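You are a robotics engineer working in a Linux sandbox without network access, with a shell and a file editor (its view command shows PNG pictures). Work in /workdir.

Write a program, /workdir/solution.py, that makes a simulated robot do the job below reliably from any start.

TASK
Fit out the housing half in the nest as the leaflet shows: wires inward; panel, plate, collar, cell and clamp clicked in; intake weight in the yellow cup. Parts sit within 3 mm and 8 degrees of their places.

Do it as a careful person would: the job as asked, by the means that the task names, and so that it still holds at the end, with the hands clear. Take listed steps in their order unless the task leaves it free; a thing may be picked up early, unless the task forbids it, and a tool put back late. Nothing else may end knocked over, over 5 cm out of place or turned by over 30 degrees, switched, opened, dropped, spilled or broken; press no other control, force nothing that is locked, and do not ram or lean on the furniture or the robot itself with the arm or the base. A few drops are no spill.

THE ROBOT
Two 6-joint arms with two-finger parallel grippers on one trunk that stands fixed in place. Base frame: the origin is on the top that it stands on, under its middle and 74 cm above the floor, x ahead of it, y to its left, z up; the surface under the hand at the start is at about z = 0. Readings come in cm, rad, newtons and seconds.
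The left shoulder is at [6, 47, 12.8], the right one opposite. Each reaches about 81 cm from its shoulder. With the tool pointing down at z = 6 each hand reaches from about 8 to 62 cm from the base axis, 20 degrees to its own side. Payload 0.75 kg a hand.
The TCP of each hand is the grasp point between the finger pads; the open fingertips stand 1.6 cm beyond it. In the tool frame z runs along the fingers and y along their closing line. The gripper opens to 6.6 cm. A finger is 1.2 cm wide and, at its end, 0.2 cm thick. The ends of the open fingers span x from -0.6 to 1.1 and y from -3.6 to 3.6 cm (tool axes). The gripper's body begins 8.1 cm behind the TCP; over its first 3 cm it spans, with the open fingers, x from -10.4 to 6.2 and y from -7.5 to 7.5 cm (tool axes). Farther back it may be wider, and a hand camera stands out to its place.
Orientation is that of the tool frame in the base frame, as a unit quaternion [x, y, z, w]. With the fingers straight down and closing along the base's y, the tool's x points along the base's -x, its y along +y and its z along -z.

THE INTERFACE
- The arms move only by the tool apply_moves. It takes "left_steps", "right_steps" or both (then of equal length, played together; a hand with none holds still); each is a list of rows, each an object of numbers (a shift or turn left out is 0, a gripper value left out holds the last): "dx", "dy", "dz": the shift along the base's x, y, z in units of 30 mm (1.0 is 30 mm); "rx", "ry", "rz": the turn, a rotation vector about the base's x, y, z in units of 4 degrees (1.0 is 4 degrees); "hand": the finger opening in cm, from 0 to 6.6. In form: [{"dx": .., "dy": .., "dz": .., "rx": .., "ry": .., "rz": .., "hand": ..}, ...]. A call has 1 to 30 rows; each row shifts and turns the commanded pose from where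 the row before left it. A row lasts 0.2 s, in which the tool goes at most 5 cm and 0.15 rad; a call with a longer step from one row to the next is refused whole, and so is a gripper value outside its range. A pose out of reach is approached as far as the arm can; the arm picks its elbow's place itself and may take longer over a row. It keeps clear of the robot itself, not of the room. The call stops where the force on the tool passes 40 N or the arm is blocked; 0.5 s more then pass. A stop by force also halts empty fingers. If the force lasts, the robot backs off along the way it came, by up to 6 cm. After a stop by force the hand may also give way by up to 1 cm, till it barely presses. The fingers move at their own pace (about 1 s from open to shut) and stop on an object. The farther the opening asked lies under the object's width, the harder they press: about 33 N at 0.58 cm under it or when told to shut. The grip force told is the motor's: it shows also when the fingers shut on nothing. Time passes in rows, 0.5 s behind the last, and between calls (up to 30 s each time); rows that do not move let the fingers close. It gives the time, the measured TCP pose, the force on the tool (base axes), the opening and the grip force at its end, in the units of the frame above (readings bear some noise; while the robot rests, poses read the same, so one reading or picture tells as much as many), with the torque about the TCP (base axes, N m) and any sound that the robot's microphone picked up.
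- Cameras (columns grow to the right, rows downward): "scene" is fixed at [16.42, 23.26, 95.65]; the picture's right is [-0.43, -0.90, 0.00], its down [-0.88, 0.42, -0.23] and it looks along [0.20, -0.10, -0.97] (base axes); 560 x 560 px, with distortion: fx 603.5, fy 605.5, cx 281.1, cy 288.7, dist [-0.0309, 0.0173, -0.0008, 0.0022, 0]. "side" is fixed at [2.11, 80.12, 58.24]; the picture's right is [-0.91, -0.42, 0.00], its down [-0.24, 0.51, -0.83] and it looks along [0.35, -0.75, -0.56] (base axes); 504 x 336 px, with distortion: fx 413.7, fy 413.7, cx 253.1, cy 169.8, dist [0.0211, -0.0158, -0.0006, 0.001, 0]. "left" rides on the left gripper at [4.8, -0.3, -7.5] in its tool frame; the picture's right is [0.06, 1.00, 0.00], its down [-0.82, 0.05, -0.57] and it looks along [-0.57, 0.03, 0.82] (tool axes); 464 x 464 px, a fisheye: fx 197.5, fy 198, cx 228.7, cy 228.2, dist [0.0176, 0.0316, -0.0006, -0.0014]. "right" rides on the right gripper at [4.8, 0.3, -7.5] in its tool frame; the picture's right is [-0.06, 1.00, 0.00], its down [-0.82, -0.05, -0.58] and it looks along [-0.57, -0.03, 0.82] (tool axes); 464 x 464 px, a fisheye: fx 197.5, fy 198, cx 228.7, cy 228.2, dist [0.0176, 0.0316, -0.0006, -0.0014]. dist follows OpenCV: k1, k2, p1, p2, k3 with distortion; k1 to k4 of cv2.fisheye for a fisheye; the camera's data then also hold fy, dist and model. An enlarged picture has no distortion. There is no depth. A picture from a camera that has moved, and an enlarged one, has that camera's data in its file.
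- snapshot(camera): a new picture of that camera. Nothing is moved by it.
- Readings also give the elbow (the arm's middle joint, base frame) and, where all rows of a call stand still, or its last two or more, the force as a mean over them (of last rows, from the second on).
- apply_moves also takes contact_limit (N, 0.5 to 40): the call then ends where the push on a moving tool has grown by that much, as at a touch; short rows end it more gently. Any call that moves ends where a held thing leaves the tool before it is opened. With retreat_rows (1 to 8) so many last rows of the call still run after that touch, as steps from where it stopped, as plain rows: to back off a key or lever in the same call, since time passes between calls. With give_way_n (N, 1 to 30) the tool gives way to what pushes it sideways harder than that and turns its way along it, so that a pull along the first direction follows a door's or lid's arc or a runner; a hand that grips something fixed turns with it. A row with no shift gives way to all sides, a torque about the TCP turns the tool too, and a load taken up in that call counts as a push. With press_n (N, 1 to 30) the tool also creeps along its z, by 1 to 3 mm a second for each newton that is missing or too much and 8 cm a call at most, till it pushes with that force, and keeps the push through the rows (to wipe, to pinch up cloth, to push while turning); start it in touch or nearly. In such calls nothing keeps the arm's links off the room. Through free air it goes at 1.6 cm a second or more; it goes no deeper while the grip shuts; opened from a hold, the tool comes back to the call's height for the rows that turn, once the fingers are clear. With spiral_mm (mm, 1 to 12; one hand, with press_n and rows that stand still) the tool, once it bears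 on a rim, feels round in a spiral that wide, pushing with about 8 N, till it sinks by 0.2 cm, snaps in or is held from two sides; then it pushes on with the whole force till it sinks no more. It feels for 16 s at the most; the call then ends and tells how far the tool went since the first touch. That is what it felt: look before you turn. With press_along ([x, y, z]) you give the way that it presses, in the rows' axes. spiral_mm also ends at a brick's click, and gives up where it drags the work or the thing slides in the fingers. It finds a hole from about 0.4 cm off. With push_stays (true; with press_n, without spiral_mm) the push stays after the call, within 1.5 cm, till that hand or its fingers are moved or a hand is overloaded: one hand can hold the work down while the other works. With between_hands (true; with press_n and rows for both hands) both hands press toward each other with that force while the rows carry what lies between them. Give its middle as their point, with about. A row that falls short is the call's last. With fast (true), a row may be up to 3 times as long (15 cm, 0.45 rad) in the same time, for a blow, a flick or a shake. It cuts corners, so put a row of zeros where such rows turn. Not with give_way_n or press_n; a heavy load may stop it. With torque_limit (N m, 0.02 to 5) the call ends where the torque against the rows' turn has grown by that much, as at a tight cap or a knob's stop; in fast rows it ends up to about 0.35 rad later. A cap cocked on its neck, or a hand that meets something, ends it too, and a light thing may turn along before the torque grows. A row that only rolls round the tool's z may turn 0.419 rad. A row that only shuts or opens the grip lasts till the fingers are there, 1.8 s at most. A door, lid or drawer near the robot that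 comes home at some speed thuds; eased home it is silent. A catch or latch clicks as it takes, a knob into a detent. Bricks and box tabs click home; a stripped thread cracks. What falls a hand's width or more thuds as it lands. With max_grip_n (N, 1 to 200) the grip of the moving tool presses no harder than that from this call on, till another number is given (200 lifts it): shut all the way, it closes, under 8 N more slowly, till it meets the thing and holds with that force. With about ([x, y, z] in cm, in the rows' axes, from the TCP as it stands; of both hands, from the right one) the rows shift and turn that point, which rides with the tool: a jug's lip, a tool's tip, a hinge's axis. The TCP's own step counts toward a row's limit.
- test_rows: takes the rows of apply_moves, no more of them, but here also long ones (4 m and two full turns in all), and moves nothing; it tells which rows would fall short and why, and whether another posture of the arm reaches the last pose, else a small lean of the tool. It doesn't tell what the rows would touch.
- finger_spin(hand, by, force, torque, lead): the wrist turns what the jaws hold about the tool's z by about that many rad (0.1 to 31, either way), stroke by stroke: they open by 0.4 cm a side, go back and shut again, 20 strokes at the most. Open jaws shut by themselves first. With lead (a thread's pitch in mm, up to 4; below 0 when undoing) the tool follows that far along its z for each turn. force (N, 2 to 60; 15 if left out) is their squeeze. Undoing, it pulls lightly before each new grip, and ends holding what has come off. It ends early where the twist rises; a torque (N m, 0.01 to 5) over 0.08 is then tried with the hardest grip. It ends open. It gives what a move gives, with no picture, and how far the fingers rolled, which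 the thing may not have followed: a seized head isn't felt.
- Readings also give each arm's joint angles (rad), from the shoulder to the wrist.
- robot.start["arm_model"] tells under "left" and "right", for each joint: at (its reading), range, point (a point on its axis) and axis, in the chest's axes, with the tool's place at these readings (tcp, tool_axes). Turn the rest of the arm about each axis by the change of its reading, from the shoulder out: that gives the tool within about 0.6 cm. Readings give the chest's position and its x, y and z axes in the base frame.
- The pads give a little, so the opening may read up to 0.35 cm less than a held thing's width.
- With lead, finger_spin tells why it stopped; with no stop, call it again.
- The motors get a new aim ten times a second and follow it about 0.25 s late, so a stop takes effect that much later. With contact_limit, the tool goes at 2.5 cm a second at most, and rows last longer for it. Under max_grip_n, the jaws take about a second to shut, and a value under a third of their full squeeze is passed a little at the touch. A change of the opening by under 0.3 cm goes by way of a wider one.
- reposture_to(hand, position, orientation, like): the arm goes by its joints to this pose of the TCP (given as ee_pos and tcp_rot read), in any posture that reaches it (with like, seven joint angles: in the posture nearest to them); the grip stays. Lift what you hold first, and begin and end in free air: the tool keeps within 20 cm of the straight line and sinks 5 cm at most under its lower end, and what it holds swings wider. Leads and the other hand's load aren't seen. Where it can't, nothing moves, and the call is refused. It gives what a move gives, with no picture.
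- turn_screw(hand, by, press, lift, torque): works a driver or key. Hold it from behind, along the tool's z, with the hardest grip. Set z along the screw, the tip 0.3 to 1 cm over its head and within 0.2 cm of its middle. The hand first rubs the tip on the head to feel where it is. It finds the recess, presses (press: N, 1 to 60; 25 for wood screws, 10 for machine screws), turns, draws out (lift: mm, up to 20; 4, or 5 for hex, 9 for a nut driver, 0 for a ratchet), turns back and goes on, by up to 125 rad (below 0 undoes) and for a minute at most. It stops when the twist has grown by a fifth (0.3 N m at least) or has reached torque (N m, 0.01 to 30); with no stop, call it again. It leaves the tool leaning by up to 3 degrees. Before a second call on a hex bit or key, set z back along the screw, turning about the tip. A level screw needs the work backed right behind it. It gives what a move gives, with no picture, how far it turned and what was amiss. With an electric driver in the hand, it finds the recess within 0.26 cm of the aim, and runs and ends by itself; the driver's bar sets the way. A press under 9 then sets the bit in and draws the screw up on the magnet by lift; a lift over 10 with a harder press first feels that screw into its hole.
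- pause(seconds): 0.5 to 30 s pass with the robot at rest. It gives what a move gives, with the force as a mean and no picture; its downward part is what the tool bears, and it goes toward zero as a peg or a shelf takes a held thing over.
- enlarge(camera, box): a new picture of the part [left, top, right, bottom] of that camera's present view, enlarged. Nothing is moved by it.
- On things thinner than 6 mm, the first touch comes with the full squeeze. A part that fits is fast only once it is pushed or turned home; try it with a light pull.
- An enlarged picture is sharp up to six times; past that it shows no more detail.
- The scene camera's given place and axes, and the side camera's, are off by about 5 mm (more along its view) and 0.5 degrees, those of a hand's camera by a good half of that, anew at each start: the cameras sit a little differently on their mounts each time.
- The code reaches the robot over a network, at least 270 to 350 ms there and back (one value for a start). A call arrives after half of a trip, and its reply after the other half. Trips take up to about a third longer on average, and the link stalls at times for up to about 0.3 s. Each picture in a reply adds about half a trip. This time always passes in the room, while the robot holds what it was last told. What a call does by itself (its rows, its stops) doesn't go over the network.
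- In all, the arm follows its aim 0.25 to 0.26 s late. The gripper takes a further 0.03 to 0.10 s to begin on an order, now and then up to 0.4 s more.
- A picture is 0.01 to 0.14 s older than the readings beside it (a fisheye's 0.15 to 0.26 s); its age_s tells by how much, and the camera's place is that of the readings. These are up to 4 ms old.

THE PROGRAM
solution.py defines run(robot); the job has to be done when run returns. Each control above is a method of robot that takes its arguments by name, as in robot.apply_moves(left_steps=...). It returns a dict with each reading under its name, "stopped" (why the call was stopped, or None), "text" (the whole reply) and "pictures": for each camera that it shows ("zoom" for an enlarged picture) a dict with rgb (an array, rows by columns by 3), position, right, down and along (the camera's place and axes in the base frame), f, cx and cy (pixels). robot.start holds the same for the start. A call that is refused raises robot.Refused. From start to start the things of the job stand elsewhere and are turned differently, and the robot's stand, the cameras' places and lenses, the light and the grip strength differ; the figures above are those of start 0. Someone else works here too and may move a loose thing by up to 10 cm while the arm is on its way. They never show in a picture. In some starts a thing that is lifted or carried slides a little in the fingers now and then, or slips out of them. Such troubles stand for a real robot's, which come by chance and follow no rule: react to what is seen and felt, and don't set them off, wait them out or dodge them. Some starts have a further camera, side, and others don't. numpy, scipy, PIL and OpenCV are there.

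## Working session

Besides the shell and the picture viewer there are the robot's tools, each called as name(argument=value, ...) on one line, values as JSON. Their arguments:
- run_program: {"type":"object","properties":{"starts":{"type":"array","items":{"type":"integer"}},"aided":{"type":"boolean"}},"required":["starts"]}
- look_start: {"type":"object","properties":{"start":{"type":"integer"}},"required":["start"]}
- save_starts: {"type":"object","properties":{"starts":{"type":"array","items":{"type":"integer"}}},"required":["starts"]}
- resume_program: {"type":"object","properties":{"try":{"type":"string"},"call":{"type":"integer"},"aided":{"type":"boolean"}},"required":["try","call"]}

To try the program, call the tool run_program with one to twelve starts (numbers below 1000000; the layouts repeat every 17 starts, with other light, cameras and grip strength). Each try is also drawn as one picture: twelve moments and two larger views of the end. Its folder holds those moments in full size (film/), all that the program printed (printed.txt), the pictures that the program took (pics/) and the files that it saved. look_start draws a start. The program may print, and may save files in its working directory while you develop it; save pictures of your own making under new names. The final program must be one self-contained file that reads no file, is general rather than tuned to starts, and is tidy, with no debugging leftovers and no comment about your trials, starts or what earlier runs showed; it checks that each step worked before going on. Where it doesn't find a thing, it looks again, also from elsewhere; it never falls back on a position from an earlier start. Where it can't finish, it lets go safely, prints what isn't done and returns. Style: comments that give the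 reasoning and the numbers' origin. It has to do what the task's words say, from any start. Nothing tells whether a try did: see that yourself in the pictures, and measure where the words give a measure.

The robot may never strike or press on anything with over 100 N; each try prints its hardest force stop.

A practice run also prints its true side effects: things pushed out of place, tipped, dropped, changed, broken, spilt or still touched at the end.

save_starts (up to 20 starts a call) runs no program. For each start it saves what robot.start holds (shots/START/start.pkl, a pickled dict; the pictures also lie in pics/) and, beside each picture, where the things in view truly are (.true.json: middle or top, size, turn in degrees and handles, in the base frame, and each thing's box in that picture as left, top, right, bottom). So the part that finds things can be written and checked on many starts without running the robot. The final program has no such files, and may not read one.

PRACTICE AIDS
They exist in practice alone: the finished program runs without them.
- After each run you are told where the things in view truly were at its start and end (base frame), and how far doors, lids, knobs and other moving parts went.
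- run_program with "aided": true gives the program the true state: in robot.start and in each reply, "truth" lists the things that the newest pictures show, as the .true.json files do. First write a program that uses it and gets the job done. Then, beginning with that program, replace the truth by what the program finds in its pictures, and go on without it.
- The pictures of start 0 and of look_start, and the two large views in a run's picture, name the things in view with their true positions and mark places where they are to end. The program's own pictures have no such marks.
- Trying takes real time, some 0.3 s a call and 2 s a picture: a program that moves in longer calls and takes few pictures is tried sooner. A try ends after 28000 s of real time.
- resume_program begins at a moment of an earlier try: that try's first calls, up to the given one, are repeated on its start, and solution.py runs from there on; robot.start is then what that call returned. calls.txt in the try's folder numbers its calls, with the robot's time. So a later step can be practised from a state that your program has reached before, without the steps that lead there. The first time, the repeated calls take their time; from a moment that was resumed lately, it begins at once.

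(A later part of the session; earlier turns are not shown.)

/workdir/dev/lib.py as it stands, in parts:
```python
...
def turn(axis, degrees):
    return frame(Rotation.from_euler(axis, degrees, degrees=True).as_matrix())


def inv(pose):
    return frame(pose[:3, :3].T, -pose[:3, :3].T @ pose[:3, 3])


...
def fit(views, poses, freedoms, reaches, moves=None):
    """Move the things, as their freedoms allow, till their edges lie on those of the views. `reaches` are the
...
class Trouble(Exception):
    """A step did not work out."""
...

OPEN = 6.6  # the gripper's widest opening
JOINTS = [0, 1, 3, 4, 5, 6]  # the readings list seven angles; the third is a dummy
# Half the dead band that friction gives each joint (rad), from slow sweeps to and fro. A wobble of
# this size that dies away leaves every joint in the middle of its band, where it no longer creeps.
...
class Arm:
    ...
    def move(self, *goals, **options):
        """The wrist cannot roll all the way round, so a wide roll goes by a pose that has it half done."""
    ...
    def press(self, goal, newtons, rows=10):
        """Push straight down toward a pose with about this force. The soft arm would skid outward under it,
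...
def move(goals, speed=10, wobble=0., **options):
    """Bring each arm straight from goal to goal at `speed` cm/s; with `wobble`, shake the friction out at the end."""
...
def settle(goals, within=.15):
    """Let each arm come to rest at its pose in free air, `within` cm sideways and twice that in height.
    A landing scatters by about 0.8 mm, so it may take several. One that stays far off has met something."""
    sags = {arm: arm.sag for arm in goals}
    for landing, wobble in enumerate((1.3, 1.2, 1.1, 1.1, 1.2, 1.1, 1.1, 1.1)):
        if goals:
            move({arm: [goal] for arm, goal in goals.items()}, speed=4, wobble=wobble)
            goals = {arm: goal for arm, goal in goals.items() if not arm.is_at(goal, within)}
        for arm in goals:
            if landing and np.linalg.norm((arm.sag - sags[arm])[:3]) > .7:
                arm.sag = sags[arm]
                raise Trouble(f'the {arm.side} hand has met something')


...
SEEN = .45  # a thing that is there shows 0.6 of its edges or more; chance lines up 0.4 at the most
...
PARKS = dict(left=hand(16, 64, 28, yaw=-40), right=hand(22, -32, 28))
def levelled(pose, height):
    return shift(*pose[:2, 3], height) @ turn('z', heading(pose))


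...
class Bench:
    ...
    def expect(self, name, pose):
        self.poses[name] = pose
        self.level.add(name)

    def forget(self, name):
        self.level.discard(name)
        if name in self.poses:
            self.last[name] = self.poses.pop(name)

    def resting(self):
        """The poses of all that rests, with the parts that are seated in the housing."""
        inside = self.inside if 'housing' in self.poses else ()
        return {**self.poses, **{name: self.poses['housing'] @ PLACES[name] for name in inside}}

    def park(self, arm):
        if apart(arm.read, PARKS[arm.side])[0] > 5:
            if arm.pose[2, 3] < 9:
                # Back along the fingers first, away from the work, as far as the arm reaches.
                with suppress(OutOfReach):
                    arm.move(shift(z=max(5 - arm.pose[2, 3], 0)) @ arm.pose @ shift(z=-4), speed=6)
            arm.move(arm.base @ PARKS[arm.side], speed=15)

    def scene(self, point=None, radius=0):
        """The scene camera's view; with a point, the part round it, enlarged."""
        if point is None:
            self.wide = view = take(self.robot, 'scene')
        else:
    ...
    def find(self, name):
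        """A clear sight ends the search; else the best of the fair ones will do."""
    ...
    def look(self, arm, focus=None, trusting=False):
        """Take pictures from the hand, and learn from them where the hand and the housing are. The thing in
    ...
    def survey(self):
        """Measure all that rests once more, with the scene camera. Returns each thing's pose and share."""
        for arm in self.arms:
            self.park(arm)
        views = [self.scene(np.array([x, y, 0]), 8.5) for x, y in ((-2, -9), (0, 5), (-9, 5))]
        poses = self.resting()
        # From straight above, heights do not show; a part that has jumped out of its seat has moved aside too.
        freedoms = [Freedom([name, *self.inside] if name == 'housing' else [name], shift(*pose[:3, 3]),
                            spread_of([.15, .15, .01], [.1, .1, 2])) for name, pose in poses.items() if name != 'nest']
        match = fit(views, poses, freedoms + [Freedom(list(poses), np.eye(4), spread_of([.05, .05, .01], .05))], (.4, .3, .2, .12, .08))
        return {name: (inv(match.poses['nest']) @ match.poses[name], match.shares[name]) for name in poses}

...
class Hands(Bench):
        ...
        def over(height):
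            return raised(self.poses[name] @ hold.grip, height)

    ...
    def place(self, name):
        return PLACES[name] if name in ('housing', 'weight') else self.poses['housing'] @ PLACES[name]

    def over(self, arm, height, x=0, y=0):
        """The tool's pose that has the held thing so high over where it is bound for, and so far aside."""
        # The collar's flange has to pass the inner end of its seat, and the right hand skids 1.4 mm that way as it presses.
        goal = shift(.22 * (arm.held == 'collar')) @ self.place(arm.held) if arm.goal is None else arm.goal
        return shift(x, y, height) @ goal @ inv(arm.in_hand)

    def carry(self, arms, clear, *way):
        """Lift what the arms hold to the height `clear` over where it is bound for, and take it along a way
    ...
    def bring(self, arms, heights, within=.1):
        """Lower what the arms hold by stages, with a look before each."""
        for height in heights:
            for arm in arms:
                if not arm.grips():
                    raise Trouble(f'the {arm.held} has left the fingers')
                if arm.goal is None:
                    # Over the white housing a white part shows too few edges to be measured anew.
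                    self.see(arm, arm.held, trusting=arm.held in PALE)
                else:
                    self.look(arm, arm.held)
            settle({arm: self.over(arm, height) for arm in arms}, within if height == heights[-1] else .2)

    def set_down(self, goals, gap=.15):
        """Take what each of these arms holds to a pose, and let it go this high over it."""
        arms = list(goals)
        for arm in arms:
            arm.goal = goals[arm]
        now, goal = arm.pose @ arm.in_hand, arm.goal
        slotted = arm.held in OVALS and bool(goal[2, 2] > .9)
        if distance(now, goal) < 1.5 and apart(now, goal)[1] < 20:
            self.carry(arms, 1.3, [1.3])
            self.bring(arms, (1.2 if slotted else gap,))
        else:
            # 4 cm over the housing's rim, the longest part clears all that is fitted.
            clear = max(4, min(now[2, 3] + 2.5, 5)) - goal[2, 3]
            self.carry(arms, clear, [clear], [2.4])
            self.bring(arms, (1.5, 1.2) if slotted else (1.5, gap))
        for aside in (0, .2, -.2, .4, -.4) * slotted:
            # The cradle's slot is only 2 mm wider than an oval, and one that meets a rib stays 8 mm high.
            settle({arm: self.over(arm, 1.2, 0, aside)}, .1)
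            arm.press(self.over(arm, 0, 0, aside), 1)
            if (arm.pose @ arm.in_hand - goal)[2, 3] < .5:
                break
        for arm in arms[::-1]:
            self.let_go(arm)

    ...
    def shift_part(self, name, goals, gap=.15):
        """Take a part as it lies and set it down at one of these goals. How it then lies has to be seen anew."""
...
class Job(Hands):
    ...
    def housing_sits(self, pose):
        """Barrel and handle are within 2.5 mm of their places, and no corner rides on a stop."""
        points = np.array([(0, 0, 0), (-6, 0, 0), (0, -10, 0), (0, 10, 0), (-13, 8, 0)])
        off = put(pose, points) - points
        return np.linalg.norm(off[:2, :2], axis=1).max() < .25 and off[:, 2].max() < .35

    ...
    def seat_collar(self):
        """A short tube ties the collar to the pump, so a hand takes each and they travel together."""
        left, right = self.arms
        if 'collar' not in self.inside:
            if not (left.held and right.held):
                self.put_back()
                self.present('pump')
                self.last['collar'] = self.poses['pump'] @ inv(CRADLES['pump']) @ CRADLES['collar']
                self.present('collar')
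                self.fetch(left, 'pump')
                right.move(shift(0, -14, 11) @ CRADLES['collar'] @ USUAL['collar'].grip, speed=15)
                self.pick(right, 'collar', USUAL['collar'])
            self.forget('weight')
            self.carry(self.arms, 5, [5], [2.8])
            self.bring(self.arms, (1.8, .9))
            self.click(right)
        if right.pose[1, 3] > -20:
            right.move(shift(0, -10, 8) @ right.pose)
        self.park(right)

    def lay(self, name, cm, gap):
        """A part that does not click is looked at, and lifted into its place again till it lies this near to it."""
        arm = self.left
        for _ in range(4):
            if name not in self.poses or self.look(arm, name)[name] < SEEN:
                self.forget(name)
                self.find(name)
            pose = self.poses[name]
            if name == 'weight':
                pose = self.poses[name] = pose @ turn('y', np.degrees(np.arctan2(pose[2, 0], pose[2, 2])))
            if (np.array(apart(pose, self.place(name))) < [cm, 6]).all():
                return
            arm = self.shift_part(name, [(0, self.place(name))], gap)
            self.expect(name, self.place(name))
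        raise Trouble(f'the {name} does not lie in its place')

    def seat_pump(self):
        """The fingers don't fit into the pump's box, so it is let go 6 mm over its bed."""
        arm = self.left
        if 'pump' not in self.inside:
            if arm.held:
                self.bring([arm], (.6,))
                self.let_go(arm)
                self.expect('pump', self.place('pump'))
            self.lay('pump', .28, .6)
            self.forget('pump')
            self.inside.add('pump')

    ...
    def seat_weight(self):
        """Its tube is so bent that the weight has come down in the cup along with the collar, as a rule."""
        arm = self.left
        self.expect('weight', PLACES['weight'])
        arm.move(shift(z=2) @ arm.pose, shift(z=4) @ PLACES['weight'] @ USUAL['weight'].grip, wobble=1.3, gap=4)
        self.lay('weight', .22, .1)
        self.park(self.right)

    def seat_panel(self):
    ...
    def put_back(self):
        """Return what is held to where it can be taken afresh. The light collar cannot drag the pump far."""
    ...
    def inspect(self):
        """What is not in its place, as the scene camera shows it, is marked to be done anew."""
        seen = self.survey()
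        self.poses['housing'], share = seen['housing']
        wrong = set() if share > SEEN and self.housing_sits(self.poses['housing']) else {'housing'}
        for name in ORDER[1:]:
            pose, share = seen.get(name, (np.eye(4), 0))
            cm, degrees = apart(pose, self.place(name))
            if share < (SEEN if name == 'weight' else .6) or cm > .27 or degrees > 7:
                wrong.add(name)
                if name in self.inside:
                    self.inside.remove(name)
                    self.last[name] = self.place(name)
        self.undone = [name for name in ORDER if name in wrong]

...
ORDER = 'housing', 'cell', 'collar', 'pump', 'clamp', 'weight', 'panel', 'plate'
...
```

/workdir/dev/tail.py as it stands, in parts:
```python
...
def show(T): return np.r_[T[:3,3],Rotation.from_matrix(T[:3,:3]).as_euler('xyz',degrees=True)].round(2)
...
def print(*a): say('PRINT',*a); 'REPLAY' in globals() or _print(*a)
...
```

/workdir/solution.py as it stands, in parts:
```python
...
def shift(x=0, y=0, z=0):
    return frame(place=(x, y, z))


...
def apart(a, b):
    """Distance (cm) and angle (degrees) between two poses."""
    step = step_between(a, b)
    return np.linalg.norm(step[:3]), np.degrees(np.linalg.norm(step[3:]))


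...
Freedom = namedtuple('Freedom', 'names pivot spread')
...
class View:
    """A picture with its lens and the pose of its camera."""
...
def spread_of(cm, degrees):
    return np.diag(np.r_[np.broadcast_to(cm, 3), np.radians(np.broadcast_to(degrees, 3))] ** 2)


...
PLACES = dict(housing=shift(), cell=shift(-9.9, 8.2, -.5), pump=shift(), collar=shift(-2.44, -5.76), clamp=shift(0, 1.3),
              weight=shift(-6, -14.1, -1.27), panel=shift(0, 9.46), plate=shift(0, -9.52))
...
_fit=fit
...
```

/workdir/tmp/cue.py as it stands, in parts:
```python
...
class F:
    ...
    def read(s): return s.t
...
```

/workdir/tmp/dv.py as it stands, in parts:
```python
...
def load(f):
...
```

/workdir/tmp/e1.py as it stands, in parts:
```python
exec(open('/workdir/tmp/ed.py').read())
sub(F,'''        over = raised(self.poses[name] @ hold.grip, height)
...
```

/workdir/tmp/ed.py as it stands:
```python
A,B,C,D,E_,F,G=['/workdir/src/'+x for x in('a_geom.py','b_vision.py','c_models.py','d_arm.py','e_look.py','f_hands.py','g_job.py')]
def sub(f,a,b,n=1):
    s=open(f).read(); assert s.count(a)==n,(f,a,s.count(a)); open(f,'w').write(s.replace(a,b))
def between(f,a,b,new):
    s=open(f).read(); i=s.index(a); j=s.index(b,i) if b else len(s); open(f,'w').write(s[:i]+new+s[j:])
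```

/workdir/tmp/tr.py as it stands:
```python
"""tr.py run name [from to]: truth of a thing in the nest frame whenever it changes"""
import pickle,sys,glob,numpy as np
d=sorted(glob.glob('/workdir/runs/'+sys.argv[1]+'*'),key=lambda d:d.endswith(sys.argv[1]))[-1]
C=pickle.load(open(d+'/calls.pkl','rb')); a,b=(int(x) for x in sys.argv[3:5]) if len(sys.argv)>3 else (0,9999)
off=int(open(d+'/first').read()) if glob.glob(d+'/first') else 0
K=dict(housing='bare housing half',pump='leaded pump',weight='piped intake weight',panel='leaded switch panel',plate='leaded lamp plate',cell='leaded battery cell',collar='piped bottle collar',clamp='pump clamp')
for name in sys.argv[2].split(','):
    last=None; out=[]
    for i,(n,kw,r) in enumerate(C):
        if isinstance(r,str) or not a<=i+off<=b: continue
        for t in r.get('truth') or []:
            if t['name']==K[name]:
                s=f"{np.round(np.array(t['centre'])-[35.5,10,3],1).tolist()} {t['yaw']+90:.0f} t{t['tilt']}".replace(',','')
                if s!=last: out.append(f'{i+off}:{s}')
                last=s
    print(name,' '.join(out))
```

View /workdir/tmp/m.png

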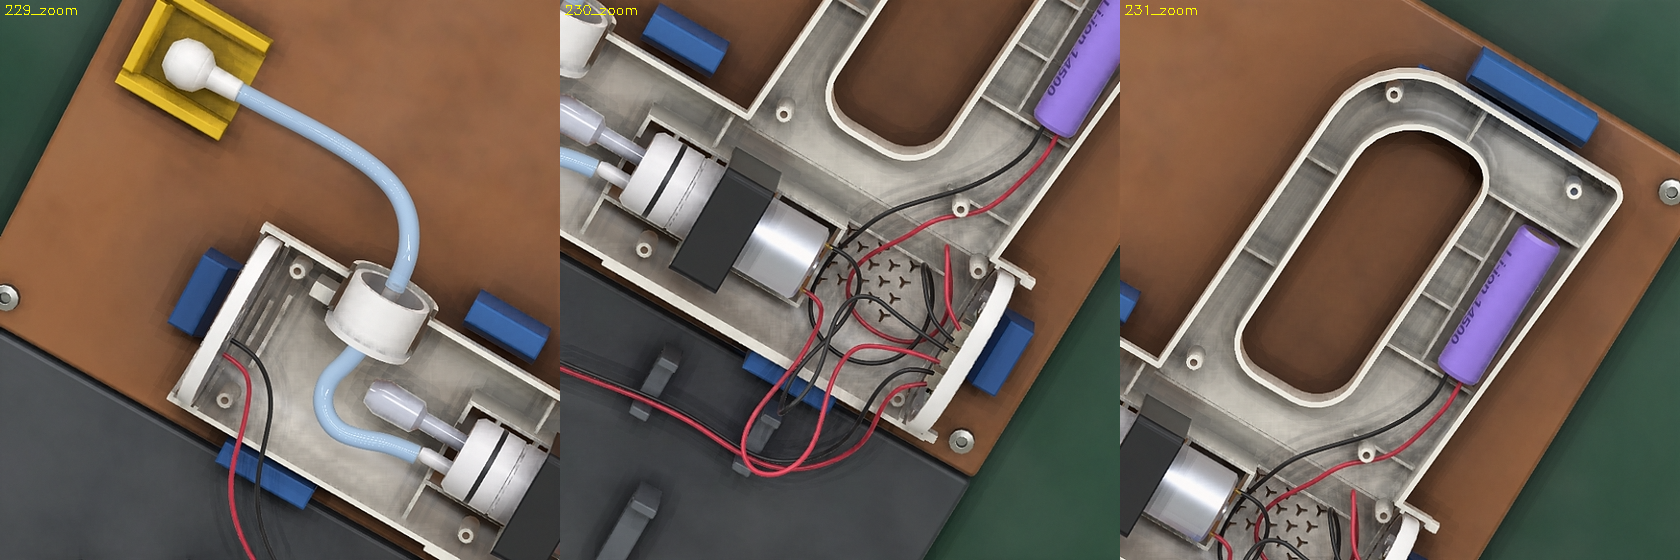

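```bash
cd /workdir && ./LL 035_start104 150 187; echo; ./LL 035_start113 128 162
```

```text
150 STEP seat_weight
153 fit 64 v2 h0.84[0.01 0.02 0.73] weight 0.24/21 [-6.19 -14.1 -1.27 0 0 -0.11] n0.95
153 fit 65 v2 h0.84[0.01 0.02 0.73] weight 0.26/23 [-6.2 -14.11 -1.27 0 0 18.49] n0.95
164 fit 68 v3 weight 0.67/95 [-3.48 -13.93 -1.07 -3.68 0.09 18.36]
164 fit 69 v3 weight 0.73/103 [-3.46 -13.89 -1.03 -13.99 -4.47 22.86]
164 fit 70 v3 weight 0.67/94 [-3.48 -13.92 -1.05 -29.02 3.42 15.56]
164 fit 71 v3 weight 0.68/97 [-3.48 -13.91 -1.03 -13.32 3.57 18.27]
164 fit 72 v3 weight 0.70/99 [-3.46 -13.9 -1.05 -12.95 1.25 20.59]
164 fit 73 v3 weight 0.71/99 [-3.46 -13.89 -1.05 -29.3 1.8 23.52]
164 fit 74 v3 weight 0.72/99 [-3.47 -13.9 -1.04 -27.31 0.81 18.7]
164 fit 75 v3 weight 0.68/97 [-3.43 -13.91 -1.1 0.48 -2.5 26.41]
164 fit 76 v3 weight 0.70/100 [-3.47 -13.93 -1.07 -3.21 -0.19 19.5]
164 fit 77 v3 weight 0.78/111 [-3.46 -13.91 -1.06 0.24 -2.36 23.47]
164 plan weight [-3.46 -13.91 -1.06 0.24 0 23.48]
164 plan right 0.62 tip [0 2.9 -0.4] slant 0 0 goal [-6 -14 -1 0 0 0]
170 fit 79 v2 h0.93[0.09 0.07 0.53] weight 0.87/59 [-3.39 -13.94 -1 0.54 0.06 22.9] n0.89
173 fit 81 v2 h0.93[0.11 0.04 0.43] weight 0.91/67 [-3.41 -13.97 -0.91 0.89 0.17 21.78] n0.85
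174 settle 1 [0.02 0 0.13]
176 fit 83 v2 h0.98[0.09 0.05 0.53] weight 0.97/77 [-3.42 -14.02 -0.74 1.24 0.17 21.12] n0.83
178 settle 2 [-0.06 -0.09 -0.12]
179 fingers right 0 -> 0.0 tip [-4.54 -11.38 -1.12 0.22 -1.17 111.03]
179 PRINT seat_weight the fingers missed the weight
180 fingers right 0 -> 0.0 tip [-4.54 -11.38 -1.11 0.22 -1.17 111.03]
181 fingers right 1.42 -> 1.39 tip [-4.53 -11.35 -1.1 0.19 -1.33 111.03]
184 TEXT None left hand out of reach, approached as far as the arm can: row 1 (row 1: the arm would meet the other arm; short by 2.0 cm and 
184 PRINT seat_weight a pose is out of reach
185 TEXT None right hand out of reach, approached as far as the arm can: row 1 (row 1: the arm would meet the other arm; short by 0.9 cm and
186 TEXT None left hand out of reach, approached as far as the arm can: row 2 (row 2: the arm would meet the other arm; short by 1.7 cm and 
186 PRINT seat_weight a pose is out of reach
187 TEXT None left hand out of reach, approached as far as the arm can: row 2 (row 2: the arm would meet the other arm; short by 1.4 cm and 
187 PRINT seat_weight a pose is out of reach

128 STEP seat_weight
131 fit 65 v2 h0.86[0.03 -0.05 0.23] weight 0.19/17 [-5.88 -14.15 -1.27 0 0 -0.06] n0.93
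131 fit 66 v2 h0.86[0.03 -0.06 0.22] weight 0.68/59 [-5.6 -14.39 -1.27 0 0 2.25] n0.93
131 plan weight [-5.6 -14.39 -1.27 0 0 2.25]
131 plan left 1.44 tip [0 0.3 0.2] slant 0 0 goal [-6 -14 -1 0 0 0]
135 fit 68 v2 h0.77[0.05 -0.03 0.22] weight 0.76/62 [-5.59 -14.34 -1.27 0 0 2.98] n1.00
136 settle 1 [0 0.11 -0.05]
138 fit 70 v2 h0.76[0.02 -0.05 -0.13] weight 0.67/56 [-5.59 -14.34 -1.27 0 0 3.6] n0.98
139 settle 1 [-0.11 0.04 -0.14]
140 fingers left 0 -> 1.24 tip [-5.71 -14 -1.16 -0.11 -0.22 93.44]
144 fit 72 v2 h0.78[0.01 -0.05 -0.07] weight 0.59/32 [-6.11 -14.11 0.44 -0.07 0.01 -0.73] n1.00
144 fit 73 v2 h0.78[0.01 -0.05 -0.07] weight 0.95/59 [-6.12 -14.39 1.14 5.01 -0.2 0.05] n1.00
148 PRINT seat_weight the left hand has met something
149 fingers left 0 -> 1.24 tip [-5.92 -13.87 -1.22 -0.09 5.69 89.94]
153 fit 75 v2 h0.86[-0.02 -0.04 -0.21] weight 0.96/55 [-6.09 -14.17 -0.12 0.33 -0.04 -0.3] n0.98
160 PRINT seat_weight the left hand has met something
161 fingers left 0 -> 1.24 tip [-5.92 -13.79 -1.24 -0.17 5.55 90.03]
```

```bash
cd /workdir && grep -E "TEXT" runs/035_start104/log.txt | sed -n '4,9p;14,16p' | cut -c1-330; python3 - <<'EOF'
import pickle
c=pickle.load(open('runs/035_start104/calls.pkl','rb'))
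for i in range(181,196):
    n,k,r=c[i]
    if isinstance(r,dict) and 'left_ee_pos' in r: print(i,n,list(k)[:2],r['left_ee_pos'],r['right_ee_pos'])
print(c[186][2]['text'][:900])
EOF
```

```text
184 TEXT None left hand out of reach, approached as far as the arm can: row 1 (row 1: the arm would meet the other arm; short by 2.0 cm and 0.017 rad)
185 TEXT None right hand out of reach, approached as far as the arm can: row 1 (row 1: the arm would meet the other arm; short by 0.9 cm and 0.0 rad)
186 TEXT None left hand out of reach, approached as far as the arm can: row 2 (row 2: the arm would meet the other arm; short by 1.7 cm and 0.017 rad)
187 TEXT None left hand out of reach, approached as far as the arm can: row 2 (row 2: the arm would meet the other arm; short by 1.4 cm and 0.017 rad)
188 TEXT None left hand out of reach, approached as far as the arm can: row 2 (row 2: the arm would meet the other arm; short by 1.2 cm and 0.017 rad)
189 TEXT None left hand out of reach, approached as far as the arm can: row 2 (row 2: the arm would meet the other arm; short by 1.1 cm and 0.017 rad)
194 TEXT None right hand out of reach, approached as far as the arm can: row 1 (row 1: the arm would meet the other arm; short by 2.4 cm and 0.122 rad)
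195 TEXT None right hand out of reach, approached as far as the arm can: row 1 (row 1: the arm would meet the other arm; short by 1.1 cm and 0.0 rad)
196 TEXT None right hand out of reach, approached as far as the arm can: row 1 (row 1: the arm would meet the other arm; short by 2.6 cm and 0.122 rad)
181 apply_moves ['right_steps'] [15.36, 62.94, 30.87] [31.46, -1.95, 3.44]
182 apply_moves ['right_steps'] [15.36, 62.94, 30.87] [31.38, -2.07, 6.93]
183 apply_moves ['left_steps'] [25.89, 12.63, 13.62] [31.44, -1.9, 7.31]
184 apply_moves ['left_steps'] [25.94, 12.57, 13.63] [31.45, -1.89, 7.35]
185 apply_moves ['right_steps'] [25.95, 12.55, 13.64] [31.46, -1.91, 7.39]
186 apply_moves ['left_steps'] [26.11, 12.25, 15.39] [31.47, -1.9, 7.44]
187 apply_moves ['left_steps'] [26.25, 11.76, 17.16] [31.48, -1.86, 7.47]
188 apply_moves ['left_steps'] [26.46, 11.21, 18.72] [31.49, -1.85, 7.5]
189 apply_moves ['left_steps'] [26.59, 10.61, 20.05] [31.49, -1.86, 7.55]
190 apply_moves ['left_steps'] [26.84, 9.74, 21.08] [31.66, -1.98, 7.59]
191 apply_moves ['left_steps'] [27.16, 8.7, 21.6] [31.75, -2.05, 7.61]
192 apply_moves ['left_steps'] [27.49, 7.68, 22.07] [31.8, -2.1, 7.61]
193 apply_moves ['right_steps'] [27.51, 7.66, 22.06] [31.83, -2.13, 7.58]
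194 apply_moves ['right_steps'] [27.54, 7.64, 22.03] [31.81, -2.18, 7.56]
195 apply_moves ['right_steps'] [27.54, 7.59, 22.01] [31.81, -2.19, 7.58]
t: 542.0
left_ee_pos: [26.11, 12.25, 15.39]
left_tcp_rot: [0.617, 0.787, 0.004, 0.005]
left_ft_force: [-5.1, 9.5, -4.4]
left_moment: [-0.35, -0.13, 0.03]
left_finger_gap: 3.99
left_gripper_force: 0.1
left_joint angles: [1.051, 0.161, 0.0, 1.616, -0.01, 1.36, -0.278]
left_elbow: [11.46, 37.88, 41.84]
left hand out of reach, approached as far as the arm can: row 2 (row 2: the arm would meet the other arm; short by 1.7 cm and 0.017 rad)
right_ee_pos: [31.47, -1.9, 7.44]
right_tcp_rot: [0.832, -0.554, -0.007, 0.013]
right_ft_force: [1.0, 2.3, -4.5]
right_moment: [0.14, -0.08, 0.0]
right_finger_gap: 1.39
right_gripper_force: 0.0
right_joint angles: [1.051, 0.649, 0.0, 1.114, 0.014, 1.407, -0.92]
right_elbow: [17.54, -27.11, 33.45]
left joints allow a turn about the tool's z of: [2.793, -3.316]
chest position: [-0.0, 0.03, 12.8]
chest axes: [[1.0, 0.0, 0.0], [0.0, 1.0, 0.0], [0.0, 0.0, 1.0]]
```

```bash
cd /workdir && for d in runs/02[5-9]* runs/03*; do n=$(grep -m1 "STEP seat_pump" $d/log.txt | awk '{print $1}'); [ -z "$n" ] && continue; echo -n "$(basename $d | sed 's/_start/_/') "; python3 tmp/tr.py $(basename $d) weight $((n-1)) $((n+3)) | head -1 | awk '{print $2,$3,$4,$5}' | sed 's/^[0-9]*://' | tr '\n' ';'; done 2>/dev/null | fold -w 3000
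```

```text
030_10 [-5.6 -13.8 -1.3] 182;030_11 [-3.6 -13.5 -1.3] 201;030_2 [-5.7 -13.8 -1.3] 182;030_3 [-5.9 -13.7 -1.3] 182;030_4 [-5.8 -13.8 -1.3] 181;030_8 [-5.8 -13.8 -1.3] 182;032_1 [-5.6 -13.8 -1.3] 182;032_13 [-5.8 -13.7 -1.3] 182;032_2 [-5.7 -13.8 -1.3] 183;032_3 [-5.6 -13.9 -1.3] 182;032_4 [-5.7 -13.7 -1.3] 182;032_5 [-5.8 -13.7 -1.3] 182;032_7 [-5.8 -13.6 -1.3] 182;032_9 [-5.8 -13.8 -1.3] 182;033_1 [-5.6 -13.7 -1.3] 181;033_10 [-5.6 -13.9 -1.3] 181;033_11 [-6.0 -13.6 -1.3] 180;033_3 [-5.7 -13.8 -1.3] 182;033_4 [-5.5 -13.7 -1.3] 181;033_6 [-5.9 -13.7 -1.3] 181;033_8 [-5.6 -13.8 -1.3] 183;033_9 [-5.7 -13.7 -1.3] 181;034_0 [-5.6 -13.8 -1.3] 181;034_12 [-6.0 -13.8 -1.3] 181;034_13 [-5.8 -13.7 -1.3] 181;034_14 [-6.0 -13.6 -1.3] 181;034_15 [-3.6 -13.6 -1.3] 198;034_16 [-5.8 -13.7 -1.3] 181;034_2 [-5.7 -13.8 -1.3] 182;034_3 [-5.9 -13.7 -1.3] 182;034_5 [-5.6 -13.8 -1.3] 182;035_102 [-5.6 -13.9 -1.3] 182;035_103 [-5.8 -13.7 -1.3] 182;035_104 [-3.6 -13.7 -1.3] 199;035_105 [-6.1 -13.6 -1.3] 180;035_106 [-5.8 -13.8 -1.3] 182;035_107 [-5.6 -13.7 -1.3] 182;035_108 [-5.8 -13.7 -1.3] 181;035_109 [-5.6 -13.8 -1.3] 182;035_110 [-5.6 -13.9 -1.3] 182;035_111 [-5.8 -13.7 -1.3] 181;035_112 [-5.8 -13.8 -1.3] 183;035_113 [-5.6 -13.9 -1.3] 183;
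```

```bash
cd /workdir && cat > tmp/ti.py <<'EOF'
import sys,glob,pickle,cv2,numpy as np
g={'__name__':'sol','REPLAY':1}; exec(compile(open('/workdir/solution.py').read(),'sol','exec'),g); globals().update({k:v for k,v in g.items() if not k.startswith('__')})
def zooms(run):
    calls=pickle.load(open(run+'/calls.pkl','rb'))
    files=sorted((f for f in glob.glob(run+'/pics/*.png') if '/000_' not in f),key=lambda f:int(f.split('/')[-1].split('_')[0]))
    pc=[i for i,c in enumerate(calls) if i and not isinstance(c[2],str) and c[2]['pictures']]; where=dict(zip(pc,files))
    return calls,where
for run in sorted(glob.glob('/workdir/runs/03[25]_*')):
    st=sorted(glob.glob(run+'/state_*.pkl'),key=lambda f:int(f.split('_')[-1][:-4]))
    L=open(run+'/log.txt').read().split('\n'); ns=[int(l.split()[0]) for l in L if 'PRINT faults' in l]
    if not ns: continue
    n=ns[0]; f=[f for f in st if int(f.split('_')[-1][:-4])<n][-1]
    k,_,d,arms,wide=pickle.load(open(f,'rb')); calls,where=zooms(run)
    views=[]
    for i in (n-2,n-1,n):
        p=dict(calls[i][2]['pictures']['zoom']); p['rgb']=cv2.imread(where[i])[:,:,::-1].copy(); v=View(p); v.pose=d['scene_pose']; views.append(v)
    poses={**d['poses'],**{nm:d['poses']['housing']@PLACES[nm] for nm in d['inside']}}
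    def fr(names,sp): return [Freedom([nm,*d['inside']] if nm=='housing' else [nm],shift(*poses[nm][:3,3]),sp) for nm in names]
    allf=[Freedom(list(poses),np.eye(4),spread_of([.05,.05,.01],.05))]
    m1=_fit(views,poses,fr(['housing','weight'],spread_of([.15,.15,.01],[.1,.1,2]))+allf,(.4,.3,.2,.12,.08))
    m2=_fit(views,m1.poses,[Freedom([nm],shift(*m1.poses[nm][:3,3]),spread_of([.15,.15,.01],[.1,.1,2])) for nm in d['inside']],(.15,.1,.08))
    print(run[-12:],' '.join(f"{nm[:4]} {m1.shares[nm]:.2f}/{m2.shares[nm]:.2f}/{apart(m1.poses[nm],m2.poses[nm])[0]:.2f}" for nm in ('panel','plate','collar','pump','cell','clamp')),f"w {m1.shares['weight']:.2f}",flush=True)
EOF
python3 tmp/ti.py
```

```text
Traceback (most recent call last):
  File "/workdir/tmp/ti.py", line 22, in <module>
    print(run[-12:],' '.join(f"{nm[:4]} {m1.shares[nm]:.2f}/{m2.shares[nm]:.2f}/{apart(m1.poses[nm],m2.poses[nm])[0]:.2f}" for nm in ('panel','plate','collar','pump','cell','clamp')),f"w {m1.shares['weight']:.2f}",flush=True)
    ~~~~~^^^^^^^^^^^^^^^^^^^^^^^^^^^^^^^^^^^^^^^^^^^^^^^^^^^^^^^^^^^^^^^^^^^^^^^^^^^^^^^^^^^^^^^^^^^^^^^^^^^^^^^^^^^^^^^^^^^^^^^^^^^^^^^^^^^^^^^^^^^^^^^^^^^^^^^^^^^^^^^^^^^^^^^^^^^^^^^^^^^^^^^^^^^^^^^^^^^^^^^^^^^^^^^^^^^^^^^^
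TypeError: print() got an unexpected keyword argument 'flush'
```

```bash
cd /workdir && sed -i 's/^g={/import builtins\ng={/; s/^    print(run/    builtins.print(run/' tmp/ti.py && python3 tmp/ti.py
```

```text
/032_start13 pane 0.83/0.90/0.07 plat 0.70/0.65/0.08 coll 0.95/0.94/0.02 pump 0.48/0.90/0.09 cell 0.99/0.99/0.02 clam 0.88/0.91/0.03 w 0.14
s/032_start2 pane 0.76/0.91/0.05 plat 0.85/0.86/0.05 coll 0.71/0.90/0.06 pump 0.51/0.86/0.09 cell 0.99/0.99/0.01 clam 0.74/0.75/0.03 w 0.67
s/032_start5 pane 0.88/0.93/0.01 plat 0.96/0.97/0.03 coll 0.93/0.95/0.04 pump 0.46/0.75/0.12 cell 0.94/0.95/0.02 clam 0.94/0.91/0.01 w 0.61
s/032_start7 pane 0.82/0.88/0.01 plat 0.93/0.97/0.00 coll 0.87/0.89/0.04 pump 0.57/0.81/0.07 cell 0.80/0.80/0.02 clam 0.92/0.95/0.01 w 0.71
035_start102 pane 0.87/0.90/0.02 plat 1.00/1.00/0.02 coll 0.89/0.90/0.04 pump 0.48/0.86/0.10 cell 0.83/0.98/0.05 clam 0.90/0.90/0.01 w 0.70
035_start103 pane 0.80/0.90/0.07 plat 0.82/0.90/0.06 coll 0.91/0.92/0.03 pump 0.47/0.89/0.10 cell 0.99/1.00/0.03 clam 0.94/0.92/0.01 w 0.72
035_start105 pane 0.74/0.91/0.02 plat 0.88/0.88/0.01 coll 0.83/0.87/0.04 pump 0.68/0.75/0.07 cell 0.88/0.90/0.02 clam 0.70/0.69/0.03 w 0.71
035_start106 pane 0.73/0.89/0.12 plat 0.86/0.95/0.12 coll 0.89/0.91/0.03 pump 0.42/0.77/0.10 cell 0.99/1.00/0.05 clam 0.94/0.94/0.01 w 0.67
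035_start107 pane 1.00/0.99/0.03 plat 0.94/0.95/0.00 coll 0.72/0.65/0.06 pump 0.41/0.83/0.14 cell 0.98/0.98/0.01 clam 0.85/0.92/0.02 w 0.63
035_start108 pane 0.90/0.91/0.02 plat 0.95/0.99/0.04 coll 0.93/0.92/0.04 pump 0.45/0.82/0.11 cell 0.97/0.98/0.02 clam 0.99/0.96/0.01 w 0.70
035_start109 pane 0.81/0.88/0.00 plat 0.99/0.99/0.01 coll 0.90/0.91/0.03 pump 0.44/0.85/0.09 cell 0.83/0.81/0.01 clam 0.97/0.98/0.02 w 0.73
035_start110 pane 0.94/0.94/0.01 plat 0.90/0.98/0.02 coll 0.84/0.93/0.04 pump 0.41/0.80/0.14 cell 0.93/0.93/0.03 clam 1.00/1.00/0.00 w 0.63
035_start111 pane 0.94/0.93/0.03 plat 0.96/0.97/0.02 coll 0.87/0.89/0.04 pump 0.88/0.78/0.04 cell 0.95/0.96/0.02 clam 0.79/0.79/0.03 w 0.67
035_start112 pane 0.90/0.93/0.06 plat 0.85/0.89/0.06 coll 0.89/0.94/0.04 pump 0.43/0.89/0.11 cell 1.00/1.00/0.03 clam 0.93/0.90/0.03 w 0.61
```

```bash
cd /workdir && grep -E "PRINT" runs/032_start13/log.txt | head; cat > tmp/ti2.py <<'EOF'
exec(open('/workdir/tmp/ti.py').read().split('for run in')[0])
for run in sorted(glob.glob('/workdir/runs/034_*'))+['/workdir/runs/035_start113']:
    st=sorted(glob.glob(run+'/state_*.pkl'),key=lambda f:int(f.split('_')[-1][:-4]))
    k,_,d,arms,wide=pickle.load(open(st[-1],'rb')); calls,where=zooms(run); n=len(calls)-1
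    views=[]
    for i in (n-1,n):
        p=dict(calls[i][2]['pictures']['zoom']); p['rgb']=cv2.imread(where[i])[:,:,::-1].copy(); v=View(p); v.pose=d['scene_pose']; views.append(v)
    ins={'panel','plate','collar','pump','cell','clamp'}
    poses={**d['poses'],**{nm:d['poses']['housing']@PLACES[nm] for nm in ins}}
    def fr(names,sp): return [Freedom([nm,*ins] if nm=='housing' else [nm],shift(*poses[nm][:3,3]),sp) for nm in names]
    allf=[Freedom(list(poses),np.eye(4),spread_of([.05,.05,.01],.05))]
    m1=_fit(views,poses,fr(['housing'],spread_of([.15,.15,.01],[.1,.1,2]))+allf,(.4,.3,.2,.12,.08))
    m2=_fit(views,m1.poses,[Freedom([nm],shift(*m1.poses[nm][:3,3]),spread_of([.1,.1,.01],[.1,.1,1])) for nm in ins],(.15,.1,.08))
    builtins.print(run[-12:],' '.join(f"{nm[:4]}{'+' if nm in d['inside'] else '-'} {m1.shares[nm]:.2f}/{m2.shares[nm]:.2f}/{apart(m1.poses[nm],m2.poses[nm])[0]:.2f}" for nm in ('panel','plate','collar','pump','cell','clamp')),flush=True)
EOF
python3 tmp/ti2.py
```

```text
181 PRINT DROP panel from [11.   9.5  2.3] to [10.4 13.1 -1.3] -15 t5
181 PRINT seat_panel induced
208 PRINT DROP panel from [4.7 9.7 7.6] to [ 6.5 16.3 -1.3] -24 t32
208 PRINT seat_panel induced
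294 PRINT DROP plate from [10.2 -9.8  2.6] to [10.1 -9.3  0.7] 3 t24
294 PRINT seat_plate induced
378 PRINT faults ['housing', 'weight']
421 PRINT faults []
421 PRINT Done.
s/034_start0 pane- 0.04/0.80/0.10 plat- 0.06/0.06/0.01 coll+ 0.92/0.92/0.02 pump+ 0.87/0.77/0.04 cell+ 0.00/0.00/0.00 clam- 0.01/0.01/0.03
/034_start12 pane- 0.35/0.35/0.00 plat- 0.87/0.87/0.01 coll+ 0.90/0.94/0.04 pump+ 0.93/0.88/0.05 cell+ 1.00/1.00/0.03 clam- 0.01/0.01/0.02
/034_start13 pane- 0.14/0.22/0.05 plat- 0.54/0.55/0.03 coll+ 0.94/0.94/0.03 pump+ 0.62/0.88/0.06 cell+ 1.00/1.00/0.02 clam- 0.02/0.03/0.07
/034_start14 pane- 0.61/0.64/0.01 plat- 0.26/0.26/0.00 coll+ 0.85/0.93/0.04 pump+ 0.37/0.84/0.13 cell+ 1.00/0.92/0.02 clam- 0.00/0.00/0.00
/034_start15 pane- 0.40/0.45/0.01 plat- 0.10/0.25/0.06 coll+ 0.95/0.94/0.01 pump+ 0.88/0.82/0.06 cell+ 1.00/1.00/0.02 clam- 0.00/0.00/0.00
/034_start16 pane- 0.55/0.49/0.02 plat- 0.07/0.06/0.03 coll+ 0.87/0.88/0.04 pump+ 0.46/0.82/0.11 cell+ 0.46/0.45/0.04 clam- 0.04/0.03/0.01
s/034_start2 pane- 0.37/0.35/0.02 plat- 0.06/0.06/0.02 coll+ 0.72/0.91/0.06 pump+ 0.85/0.82/0.05 cell+ 0.00/0.00/0.00 clam- 0.00/0.01/0.01
s/034_start3 pane- 0.30/0.29/0.02 plat- 0.10/0.13/0.03 coll+ 0.93/0.91/0.02 pump+ 0.44/0.81/0.11 cell+ 1.00/1.00/0.02 clam- 0.00/0.00/0.00
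s/034_start5 pane- 0.50/0.60/0.02 plat- 0.37/0.39/0.01 coll+ 0.93/0.94/0.03 pump+ 0.37/0.78/0.12 cell+ 1.00/0.86/0.03 clam- 0.06/0.05/0.01
s/034_start7 pane- 0.50/0.46/0.03 plat- 0.09/0.07/0.03 coll- 0.36/0.63/0.06 pump- 0.10/0.14/0.06 cell+ 1.00/1.00/0.03 clam- 0.03/0.04/0.05
035_start113 pane- 0.59/0.44/0.02 plat- 0.08/0.10/0.06 coll+ 0.81/0.89/0.05 pump+ 0.49/0.82/0.09 cell+ 0.00/0.00/0.00 clam+ 0.75/0.77/0.04
```

```bash
cd /workdir && for d in runs/02[4-9]* runs/03*; do awk -v r=$(basename $d) '/STEP/{s=$3} /heard:.*(pop|thud|crack)/{print r, s, $0}' $d/log.txt; done | cut -c1-150; grep -h -o "heard: [a-z, ]*" runs/03*/log.txt | sort | uniq -c
```

```text
029_start5 13 238 TEXT None heard: pop
030_start12 seat_collar 140 TEXT None heard: thud
033_start10 seat_panel 460 TEXT None heard: pop
033_start4 seat_panel 356 TEXT None heard: pop
035_start107 seat_panel 201 TEXT None heard: pop
      3 heard: pop
    158 heard: snap
      1 heard: thudawk: fatal: cannot open file `runs/030_start1/log.txt' for reading: No such file or directory
```

```bash
cd /workdir && n=$(grep -m1 "STEP seat_panel" runs/035_start107/log.txt | awk '{print $1}'); ./PL 035_start107 panel $n $((n+62)) 1200; python3 tmp/tr.py 035_start107 housing $n $((n+62)) | cut -c1-500
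```

```text
180 panel 0.99/184 [11.1 9.4 -0.0 -0.0 -0. -0.0] n0.44
183 panel 0.98/185 [11.2 9.4 -0.0 -0.0 -0.0 -0.0] n0.52
185 fingers left 0 -> 0.4 tip [11.5 9.3 1.3 0.2 25.0 -179.9]
190 panel 0.96/67 [-2.3 11.7 3.3 -0.1 -0.2 0.2] n0.74
193 panel 0.90/62 [0.0 9.6 2.0 0.3 -0.2 -0.5] n0.68
196 panel 0.91/62 [-0.0 9.5 1.0 -0.0 -0.1 -0.1] n0.79
199 press 9 False off [0.0 -0.1 0.2] F [2.1 -3.8 4.]
200 press 14 True off [-0.0 -0.0 0.1] F [1.1 -2.5 2.1]
201 fingers left 1.3 -> 1.3 tip [0.3 9.4 1.4 0.3 24.9 179.2]
202 seat_panel the panel has sprung out again
206 panel 0.83/159 [0. 9.5 0.4 0.0 0.1 2.0] n0.83
208 fingers left 0 -> 0.4 tip [0.4 9.5 1.6 0.1 25.1 -177.6]
213 panel 0.90/60 [-2.5 11.6 3.0 -0.0 0.2 -0.2] n0.74
217 panel 0.88/60 [-0.1 9.5 2.0 0.3 -0.1 -0.1] n0.75
220 panel 0.82/56 [-0.2 9.7 0.9 0.0 0.1 0.2] n0.79
222 press 9 True off [0.0 -0.0 0.2] F [0.5 -0.8 0.9]
223 fingers left 1.3 -> 1.3 tip [0.5 9.5 1.5 0.4 25.5 -179.8]
234 fingers left 0 -> 0.3 tip [11.6 -9.4 1.4 -0.3 24.9 -177.4]
panel 175:[11.2 9.4 0.0] 0 t1 185:[11.2 9.3 0.0] 0 t3 186:[11.0 9.5 2.1] 0 t2 187:[-2.4 11.6 3.3] 0 t1 191:[0.1 9.5 2.0] 0 t1 194:[0.0 9.4 1.0] 0 t1 197:[-0.1 9.3 0.4] -1 t1 198:[0.0 9.5 0.4] -1 t1 199:[0.0 9.3 0.1] -1 t1 200:[0.0 9.4 0.1] 0 t0 201:[-0.1 9.5 0.2] 2 t2 202:[-0.1 9.5 0.2] 2 t3 209:[-0.3 9.7 2.4] 2 t2 210:[-2.6 11.5 2.9] 0 t2 211:[-2.6 11.6 2.9] 0 t2 214:[-0.2 9.4 1.8] 0 t3 218:[-0.2 9.6 0.8] 0 t2 221:[-0.1 9.5 0.3] 0 t2 222:[-0.1 9.4 0.0] 0 t1 223:[-0.1 9.4 0.0] 0 t0
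housing 175:[-5.9 0.1 -1.0] 0 t0 194:[-6.0 0.1 -1.0] -1 t0 197:[-6.1 0.1 -1.0] -1 t0 199:[-6.0 0.0 -1.0] -1 t0 200:[-6.1 0.1 -1.0] -1 t0 201:[-6.0 0.1 -1.0] 0 t0
```

```bash
cd /workdir && cat > tmp/e2.py <<'EOF'
exec(open('/workdir/tmp/ed.py').read())
sub(D,'''

OPEN = 6.6''','''

class Blocked(Trouble):
    """The hand, or what it holds, has met something."""


OPEN = 6.6''')
sub(D,"raise Trouble(f'the {arm.side} hand has met something')","raise Blocked(f'the {arm.side} hand has met something')")
sub(E_,'''            arm.move(arm.base @ PARKS[arm.side], speed=15)
''','''            try:
                arm.move(arm.base @ PARKS[arm.side], speed=15)
            except OutOfReach:
                # The other arm is in the way, so go straight away from it first.
                arm.move(shift(y=10 if arm is self.left else -10) @ arm.pose, arm.base @ PARKS[arm.side])
''')
between(E_,"        poses = self.resting()\n        # From straight above","        return {name: (inv(match",'''        poses = self.resting()
        # From straight above, heights do not show. What has clicked in can only move with the housing.
        freedoms = [Freedom(names, shift(*poses[names[0]][:3, 3]), spread_of([.15, .15, .01], [.1, .1, 2]))
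                    for names in (['housing', *self.inside], ['weight'])]
        match = fit(views, poses, freedoms + [Freedom(list(poses), np.eye(4), spread_of([.05, .05, .01], .05))], (.4, .3, .2, .12, .08))
''')
between(G,"        seen = self.survey()","        self.undone = [name",'''        seen = self.survey()
        # The pump has play in its box, and the clamp could not have clicked in over it anywhere else.
        wrong = {name for name in ORDER if name != 'pump' and seen[name][1] < SEEN}
        self.poses['housing'] = seen['housing'][0]
        if not self.housing_sits(self.poses['housing']):
            wrong.add('housing')
        if not self.lies(seen['weight'][0], 'weight', .27):
            wrong.add('weight')
        for name in wrong & self.inside:
            self.inside.remove(name)
            self.last[name] = self.place(name)
''')
between(G,"    def lay(self","    def seat_pump",'''    def lies(self, pose, name, cm):
        return (np.array(apart(pose, self.place(name))) < [cm, 6]).all()

    def lay(self, name, cm, gap):
        """A part that does not click is looked at, and lifted into its place again till it lies this near to it."""
        arm = self.left
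        for _ in range(4):
            if name not in self.poses or self.look(arm, name)[name] < SEEN:
                self.forget(name)
                self.find(name)
            pose = self.poses[name]
            if name == 'weight':
                # Round, so any side may count as the top. Its shaded underside makes it look some 2 mm higher than it lies.
                self.poses[name] = pose @ turn('y', np.degrees(np.arctan2(pose[2, 0], pose[2, 2])))
                if pose[2, 3] < PLACES[name][2, 3] + .45:
                    self.expect(name, levelled(self.poses[name], PLACES[name][2, 3]))
            if self.lies(self.poses[name], name, cm):
                return self.park(self.right)
            arm = self.shift_part(name, [(0, self.place(name))], gap)
            self.expect(name, self.place(name))
        raise Trouble(f'the {name} does not lie in its place')

''')
sub(G,'''        self.lay('weight', .22, .1)
        self.park(self.right)
''','''        self.lay('weight', .22, .1)
''')
sub(G,'''            self.put_back()

    def inspect''','''            self.put_back()
        if not self.right.held:
            self.park(self.right)

    def inspect''')
sub(F,'''                    self.look(arm, arm.held)
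''','''                    # One view cannot tell how far off the small, round weight is.
                    self.look(arm, arm.held, trusting=arm.held == 'weight')
''')
sub(F,'''            self.carry(arms, 1.3, [1.3])
            self.bring(arms, (1.2 if slotted else gap,))
''','''            self.carry(arms, 1.3, [1.3])
            heights = [1.2 if slotted else gap]
''')
sub(F,'''            self.bring(arms, (1.5, 1.2) if slotted else (1.5, gap))
        for aside in (0, .2, -.2, .4, -.4) * slotted:
            # The cradle's slot is only 2 mm wider than an oval, and one that meets a rib stays 8 mm high.
            settle({arm: self.over(arm, 1.2, 0, aside)}, .1)
            arm.press(self.over(arm, 0, 0, aside), 1)
            if (arm.pose @ arm.in_hand - goal)[2, 3] < .5:
                break
''','''            heights = [1.5, 1.2 if slotted else gap]
        # A thing that touches down early is let go where it is.
        with suppress(Blocked):
            self.bring(arms, heights)
            for aside in (0, .2, -.2, .4, -.4) * slotted:
                # The cradle's slot is only 2 mm wider than an oval, and one that meets a rib stays 8 mm high.
                settle({arm: self.over(arm, 1.2, 0, aside)}, .1)
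                arm.press(self.over(arm, 0, 0, aside), 1)
                if (arm.pose @ arm.in_hand - goal)[2, 3] < .5:
                    break
''')
EOF
python3 tmp/e2.py && grep -c "plan weight" runs/035*/log.txt | tr '\n' ' '; for s in 102 109 110; do n=$(grep -m1 "STEP seat_weight" runs/035_start$s/log.txt | awk '{print $1}'); m=$(grep -m1 "STEP seat_panel" runs/035_start$s/log.txt | awk '{print $1}'); ./PL 035_start$s weight $n $m 600; done
```

```text
runs/035_start102/log.txt:1 runs/035_start103/log.txt:0 runs/035_start104/log.txt:1 runs/035_start105/log.txt:0 runs/035_start106/log.txt:1 runs/035_start107/log.txt:1 runs/035_start108/log.txt:1 runs/035_start109/log.txt:1 runs/035_start110/log.txt:1 runs/035_start111/log.txt:1 runs/035_start112/log.txt:1 runs/035_start113/log.txt:1 134 weight 0.16/14 [-5.9 -14.0 -1.2 0. 0. 0.6] n0.93
134 weight 0.79/67 [-5.5 -14.2 -1.2 -0. -0. 3.0] n0.93
134 plan weight [-5.5 -14.2 -1.2 0. 0. 3.0]
134 plan left 0.6 tip [0. 2.9 -0.4] slant 5 5 goal [-6. -14. -1. 0. 0. 0.]
138 weight 0.78/57 [-5.5 -14.2 -1.2 0. 0. 3.9] n0.94
141 weight 0.82/63 [-5.5 -14.2 -1.2 0. 0. 4.4] n0.92
144 weight 0.77/63 [-5.5 -14.1 -1.2 0. 0. 4.8] n0.94
146 fingers left 0 -> 0.5 tip [-5.7 -11.3 -1.4 -0.2 5.4 94.9]
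150 weight 1.00/83 [-5.8 -14.1 0.0 -0.0 -0.1 0.4] n0.90
152 fingers left 1.4 -> 1.4 tip [-6. -11.2 -1.3 -0.1 5.2 89.6]
155 weight 0.69/52 [-5.9 -14.1 -1.2 0. -0. -2.0] n0.91
weight 131:[-5.6 -13.7 -1.3] 182 t0 146:[-5.5 -13.7 -1.3] 183 t5 147:[-5.7 -13.5 -1.2] 186 t6 148:[-5.9 -13.6 -0.5] 181 t13 149:[-5.9 -13.6 -0.5] 181 t14 151:[-5.9 -13.7 -1.3] 180 t2 152:[-5.9 -13.7 -1.2] 180 t5
131 weight 0.22/19 [-5.9 -14.0 -1.2 0. 0. 0.4] n0.94
131 weight 0.66/56 [-5.6 -14.2 -1.2 -0. -0. 0.5] n0.93
131 plan weight [-5.6 -14.2 -1.2 0. 0. 0.5]
131 plan left 0.6 tip [0. 2.9 -0.3] slant 5 5 goal [-6. -14. -1. 0. 0. 0.]
135 weight 0.64/48 [-5.6 -14.1 -1.2 0. 0. 0.6] n0.82
138 weight 0.68/54 [-5.6 -14.1 -1.2 -0. 0. 1.2] n0.91
142 fingers left 0 -> 0.4 tip [-5.7 -11.2 -1.3 -0.0 -4.7 91.1]
146 weight 0.54/43 [-5.9 -14.2 0.0 0.1 -0.0 -0.3] n0.88
146 weight 0.99/85 [-5.9 -14.3 0.5 -3.6 0.0 0.2] n0.88
149 fingers left 1.4 -> 1.4 tip [-5.9 -11.0 -1.4 -0.0 -8.6 89.5]
152 weight 0.74/53 [-5.9 -14.1 -1.2 -0. 0. -0.9] n0.92
weight 128:[-5.7 -13.6 -1.3] 183 t0 139:[-5.7 -13.6 -1.3] 184 t0 142:[-5.6 -13.7 -1.3] 181 t3 143:[-5.7 -13.6 -0.7] 182 t4 144:[-6.0 -13.7 -0.1] 180 t8 146:[-6.0 -13.7 0.0] 180 t8 147:[-6.0 -13.5 -1.3] 180 t10 148:[-5.9 -13.4 -1.3] 180 t11 149:[-5.9 -13.6 -1.3] 181 t0
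144 weight 0.13/12 [-5.9 -14.1 -1.2 0. 0. 0.4] n0.93
144 weight 0.71/61 [-5.5 -14.3 -1.2 -0. -0. 3.8] n0.93
144 plan weight [-5.5 -14.3 -1.2 0. 0. 3.8]
144 plan left 0.6 tip [0. 2.9 -0.4] slant 5 5 goal [-6. -14. -1. 0. 0. 0.]
148 weight 0.70/53 [-5.5 -14.2 -1.2 0. 0. 5.4] n0.93
151 weight 0.63/50 [-5.5 -14.2 -1.2 0. -0. 6.1] n0.93
153 fingers left 0 -> 0.4 tip [-5.8 -11.3 -1.6 0.0 5.0 96.1]
157 weight 0.71/58 [-6.2 -14.0 -0.0 0.2 0.0 -0.0] n0.92
159 fingers left 1.4 -> 1.3 tip [-6. -11.1 -1.5 -0.0 4.7 90.2]
162 weight 0.69/54 [-6.0 -14.1 -1.2 0. 0. 0.5] n0.93
weight 141:[-5.6 -13.7 -1.3] 183 t0 153:[-5.8 -13.7 -1.3] 186 t4 154:[-5.9 -13.4 -1.3] 186 t3 155:[-6.3 -13.5 -0.2] 180 t7 157:[-6.2 -13.5 -0.2] 180 t8 158:[-6.1 -13.6 -1.3] 180 t1 159:[-6.1 -13.7 -1.3] 180 t0
```

```bash
cd /workdir && grep -E "^(135|146) fit" runs/035_start109/log.txt | cut -c1-20; grep -E "^(176) fit" runs/035_start104/log.txt | cut -c1-20; ids=$(grep -E "^(135|146) fit" runs/035_start109/log.txt | grep v2 | awk '{printf "%s.1 ",$3}'); ./R 035_start109 $ids
```

```text
135 fit 66 v2 housin
146 fit 71 v2 housin
146 fit 72 v2 housin
176 fit 83 v2 housin
```

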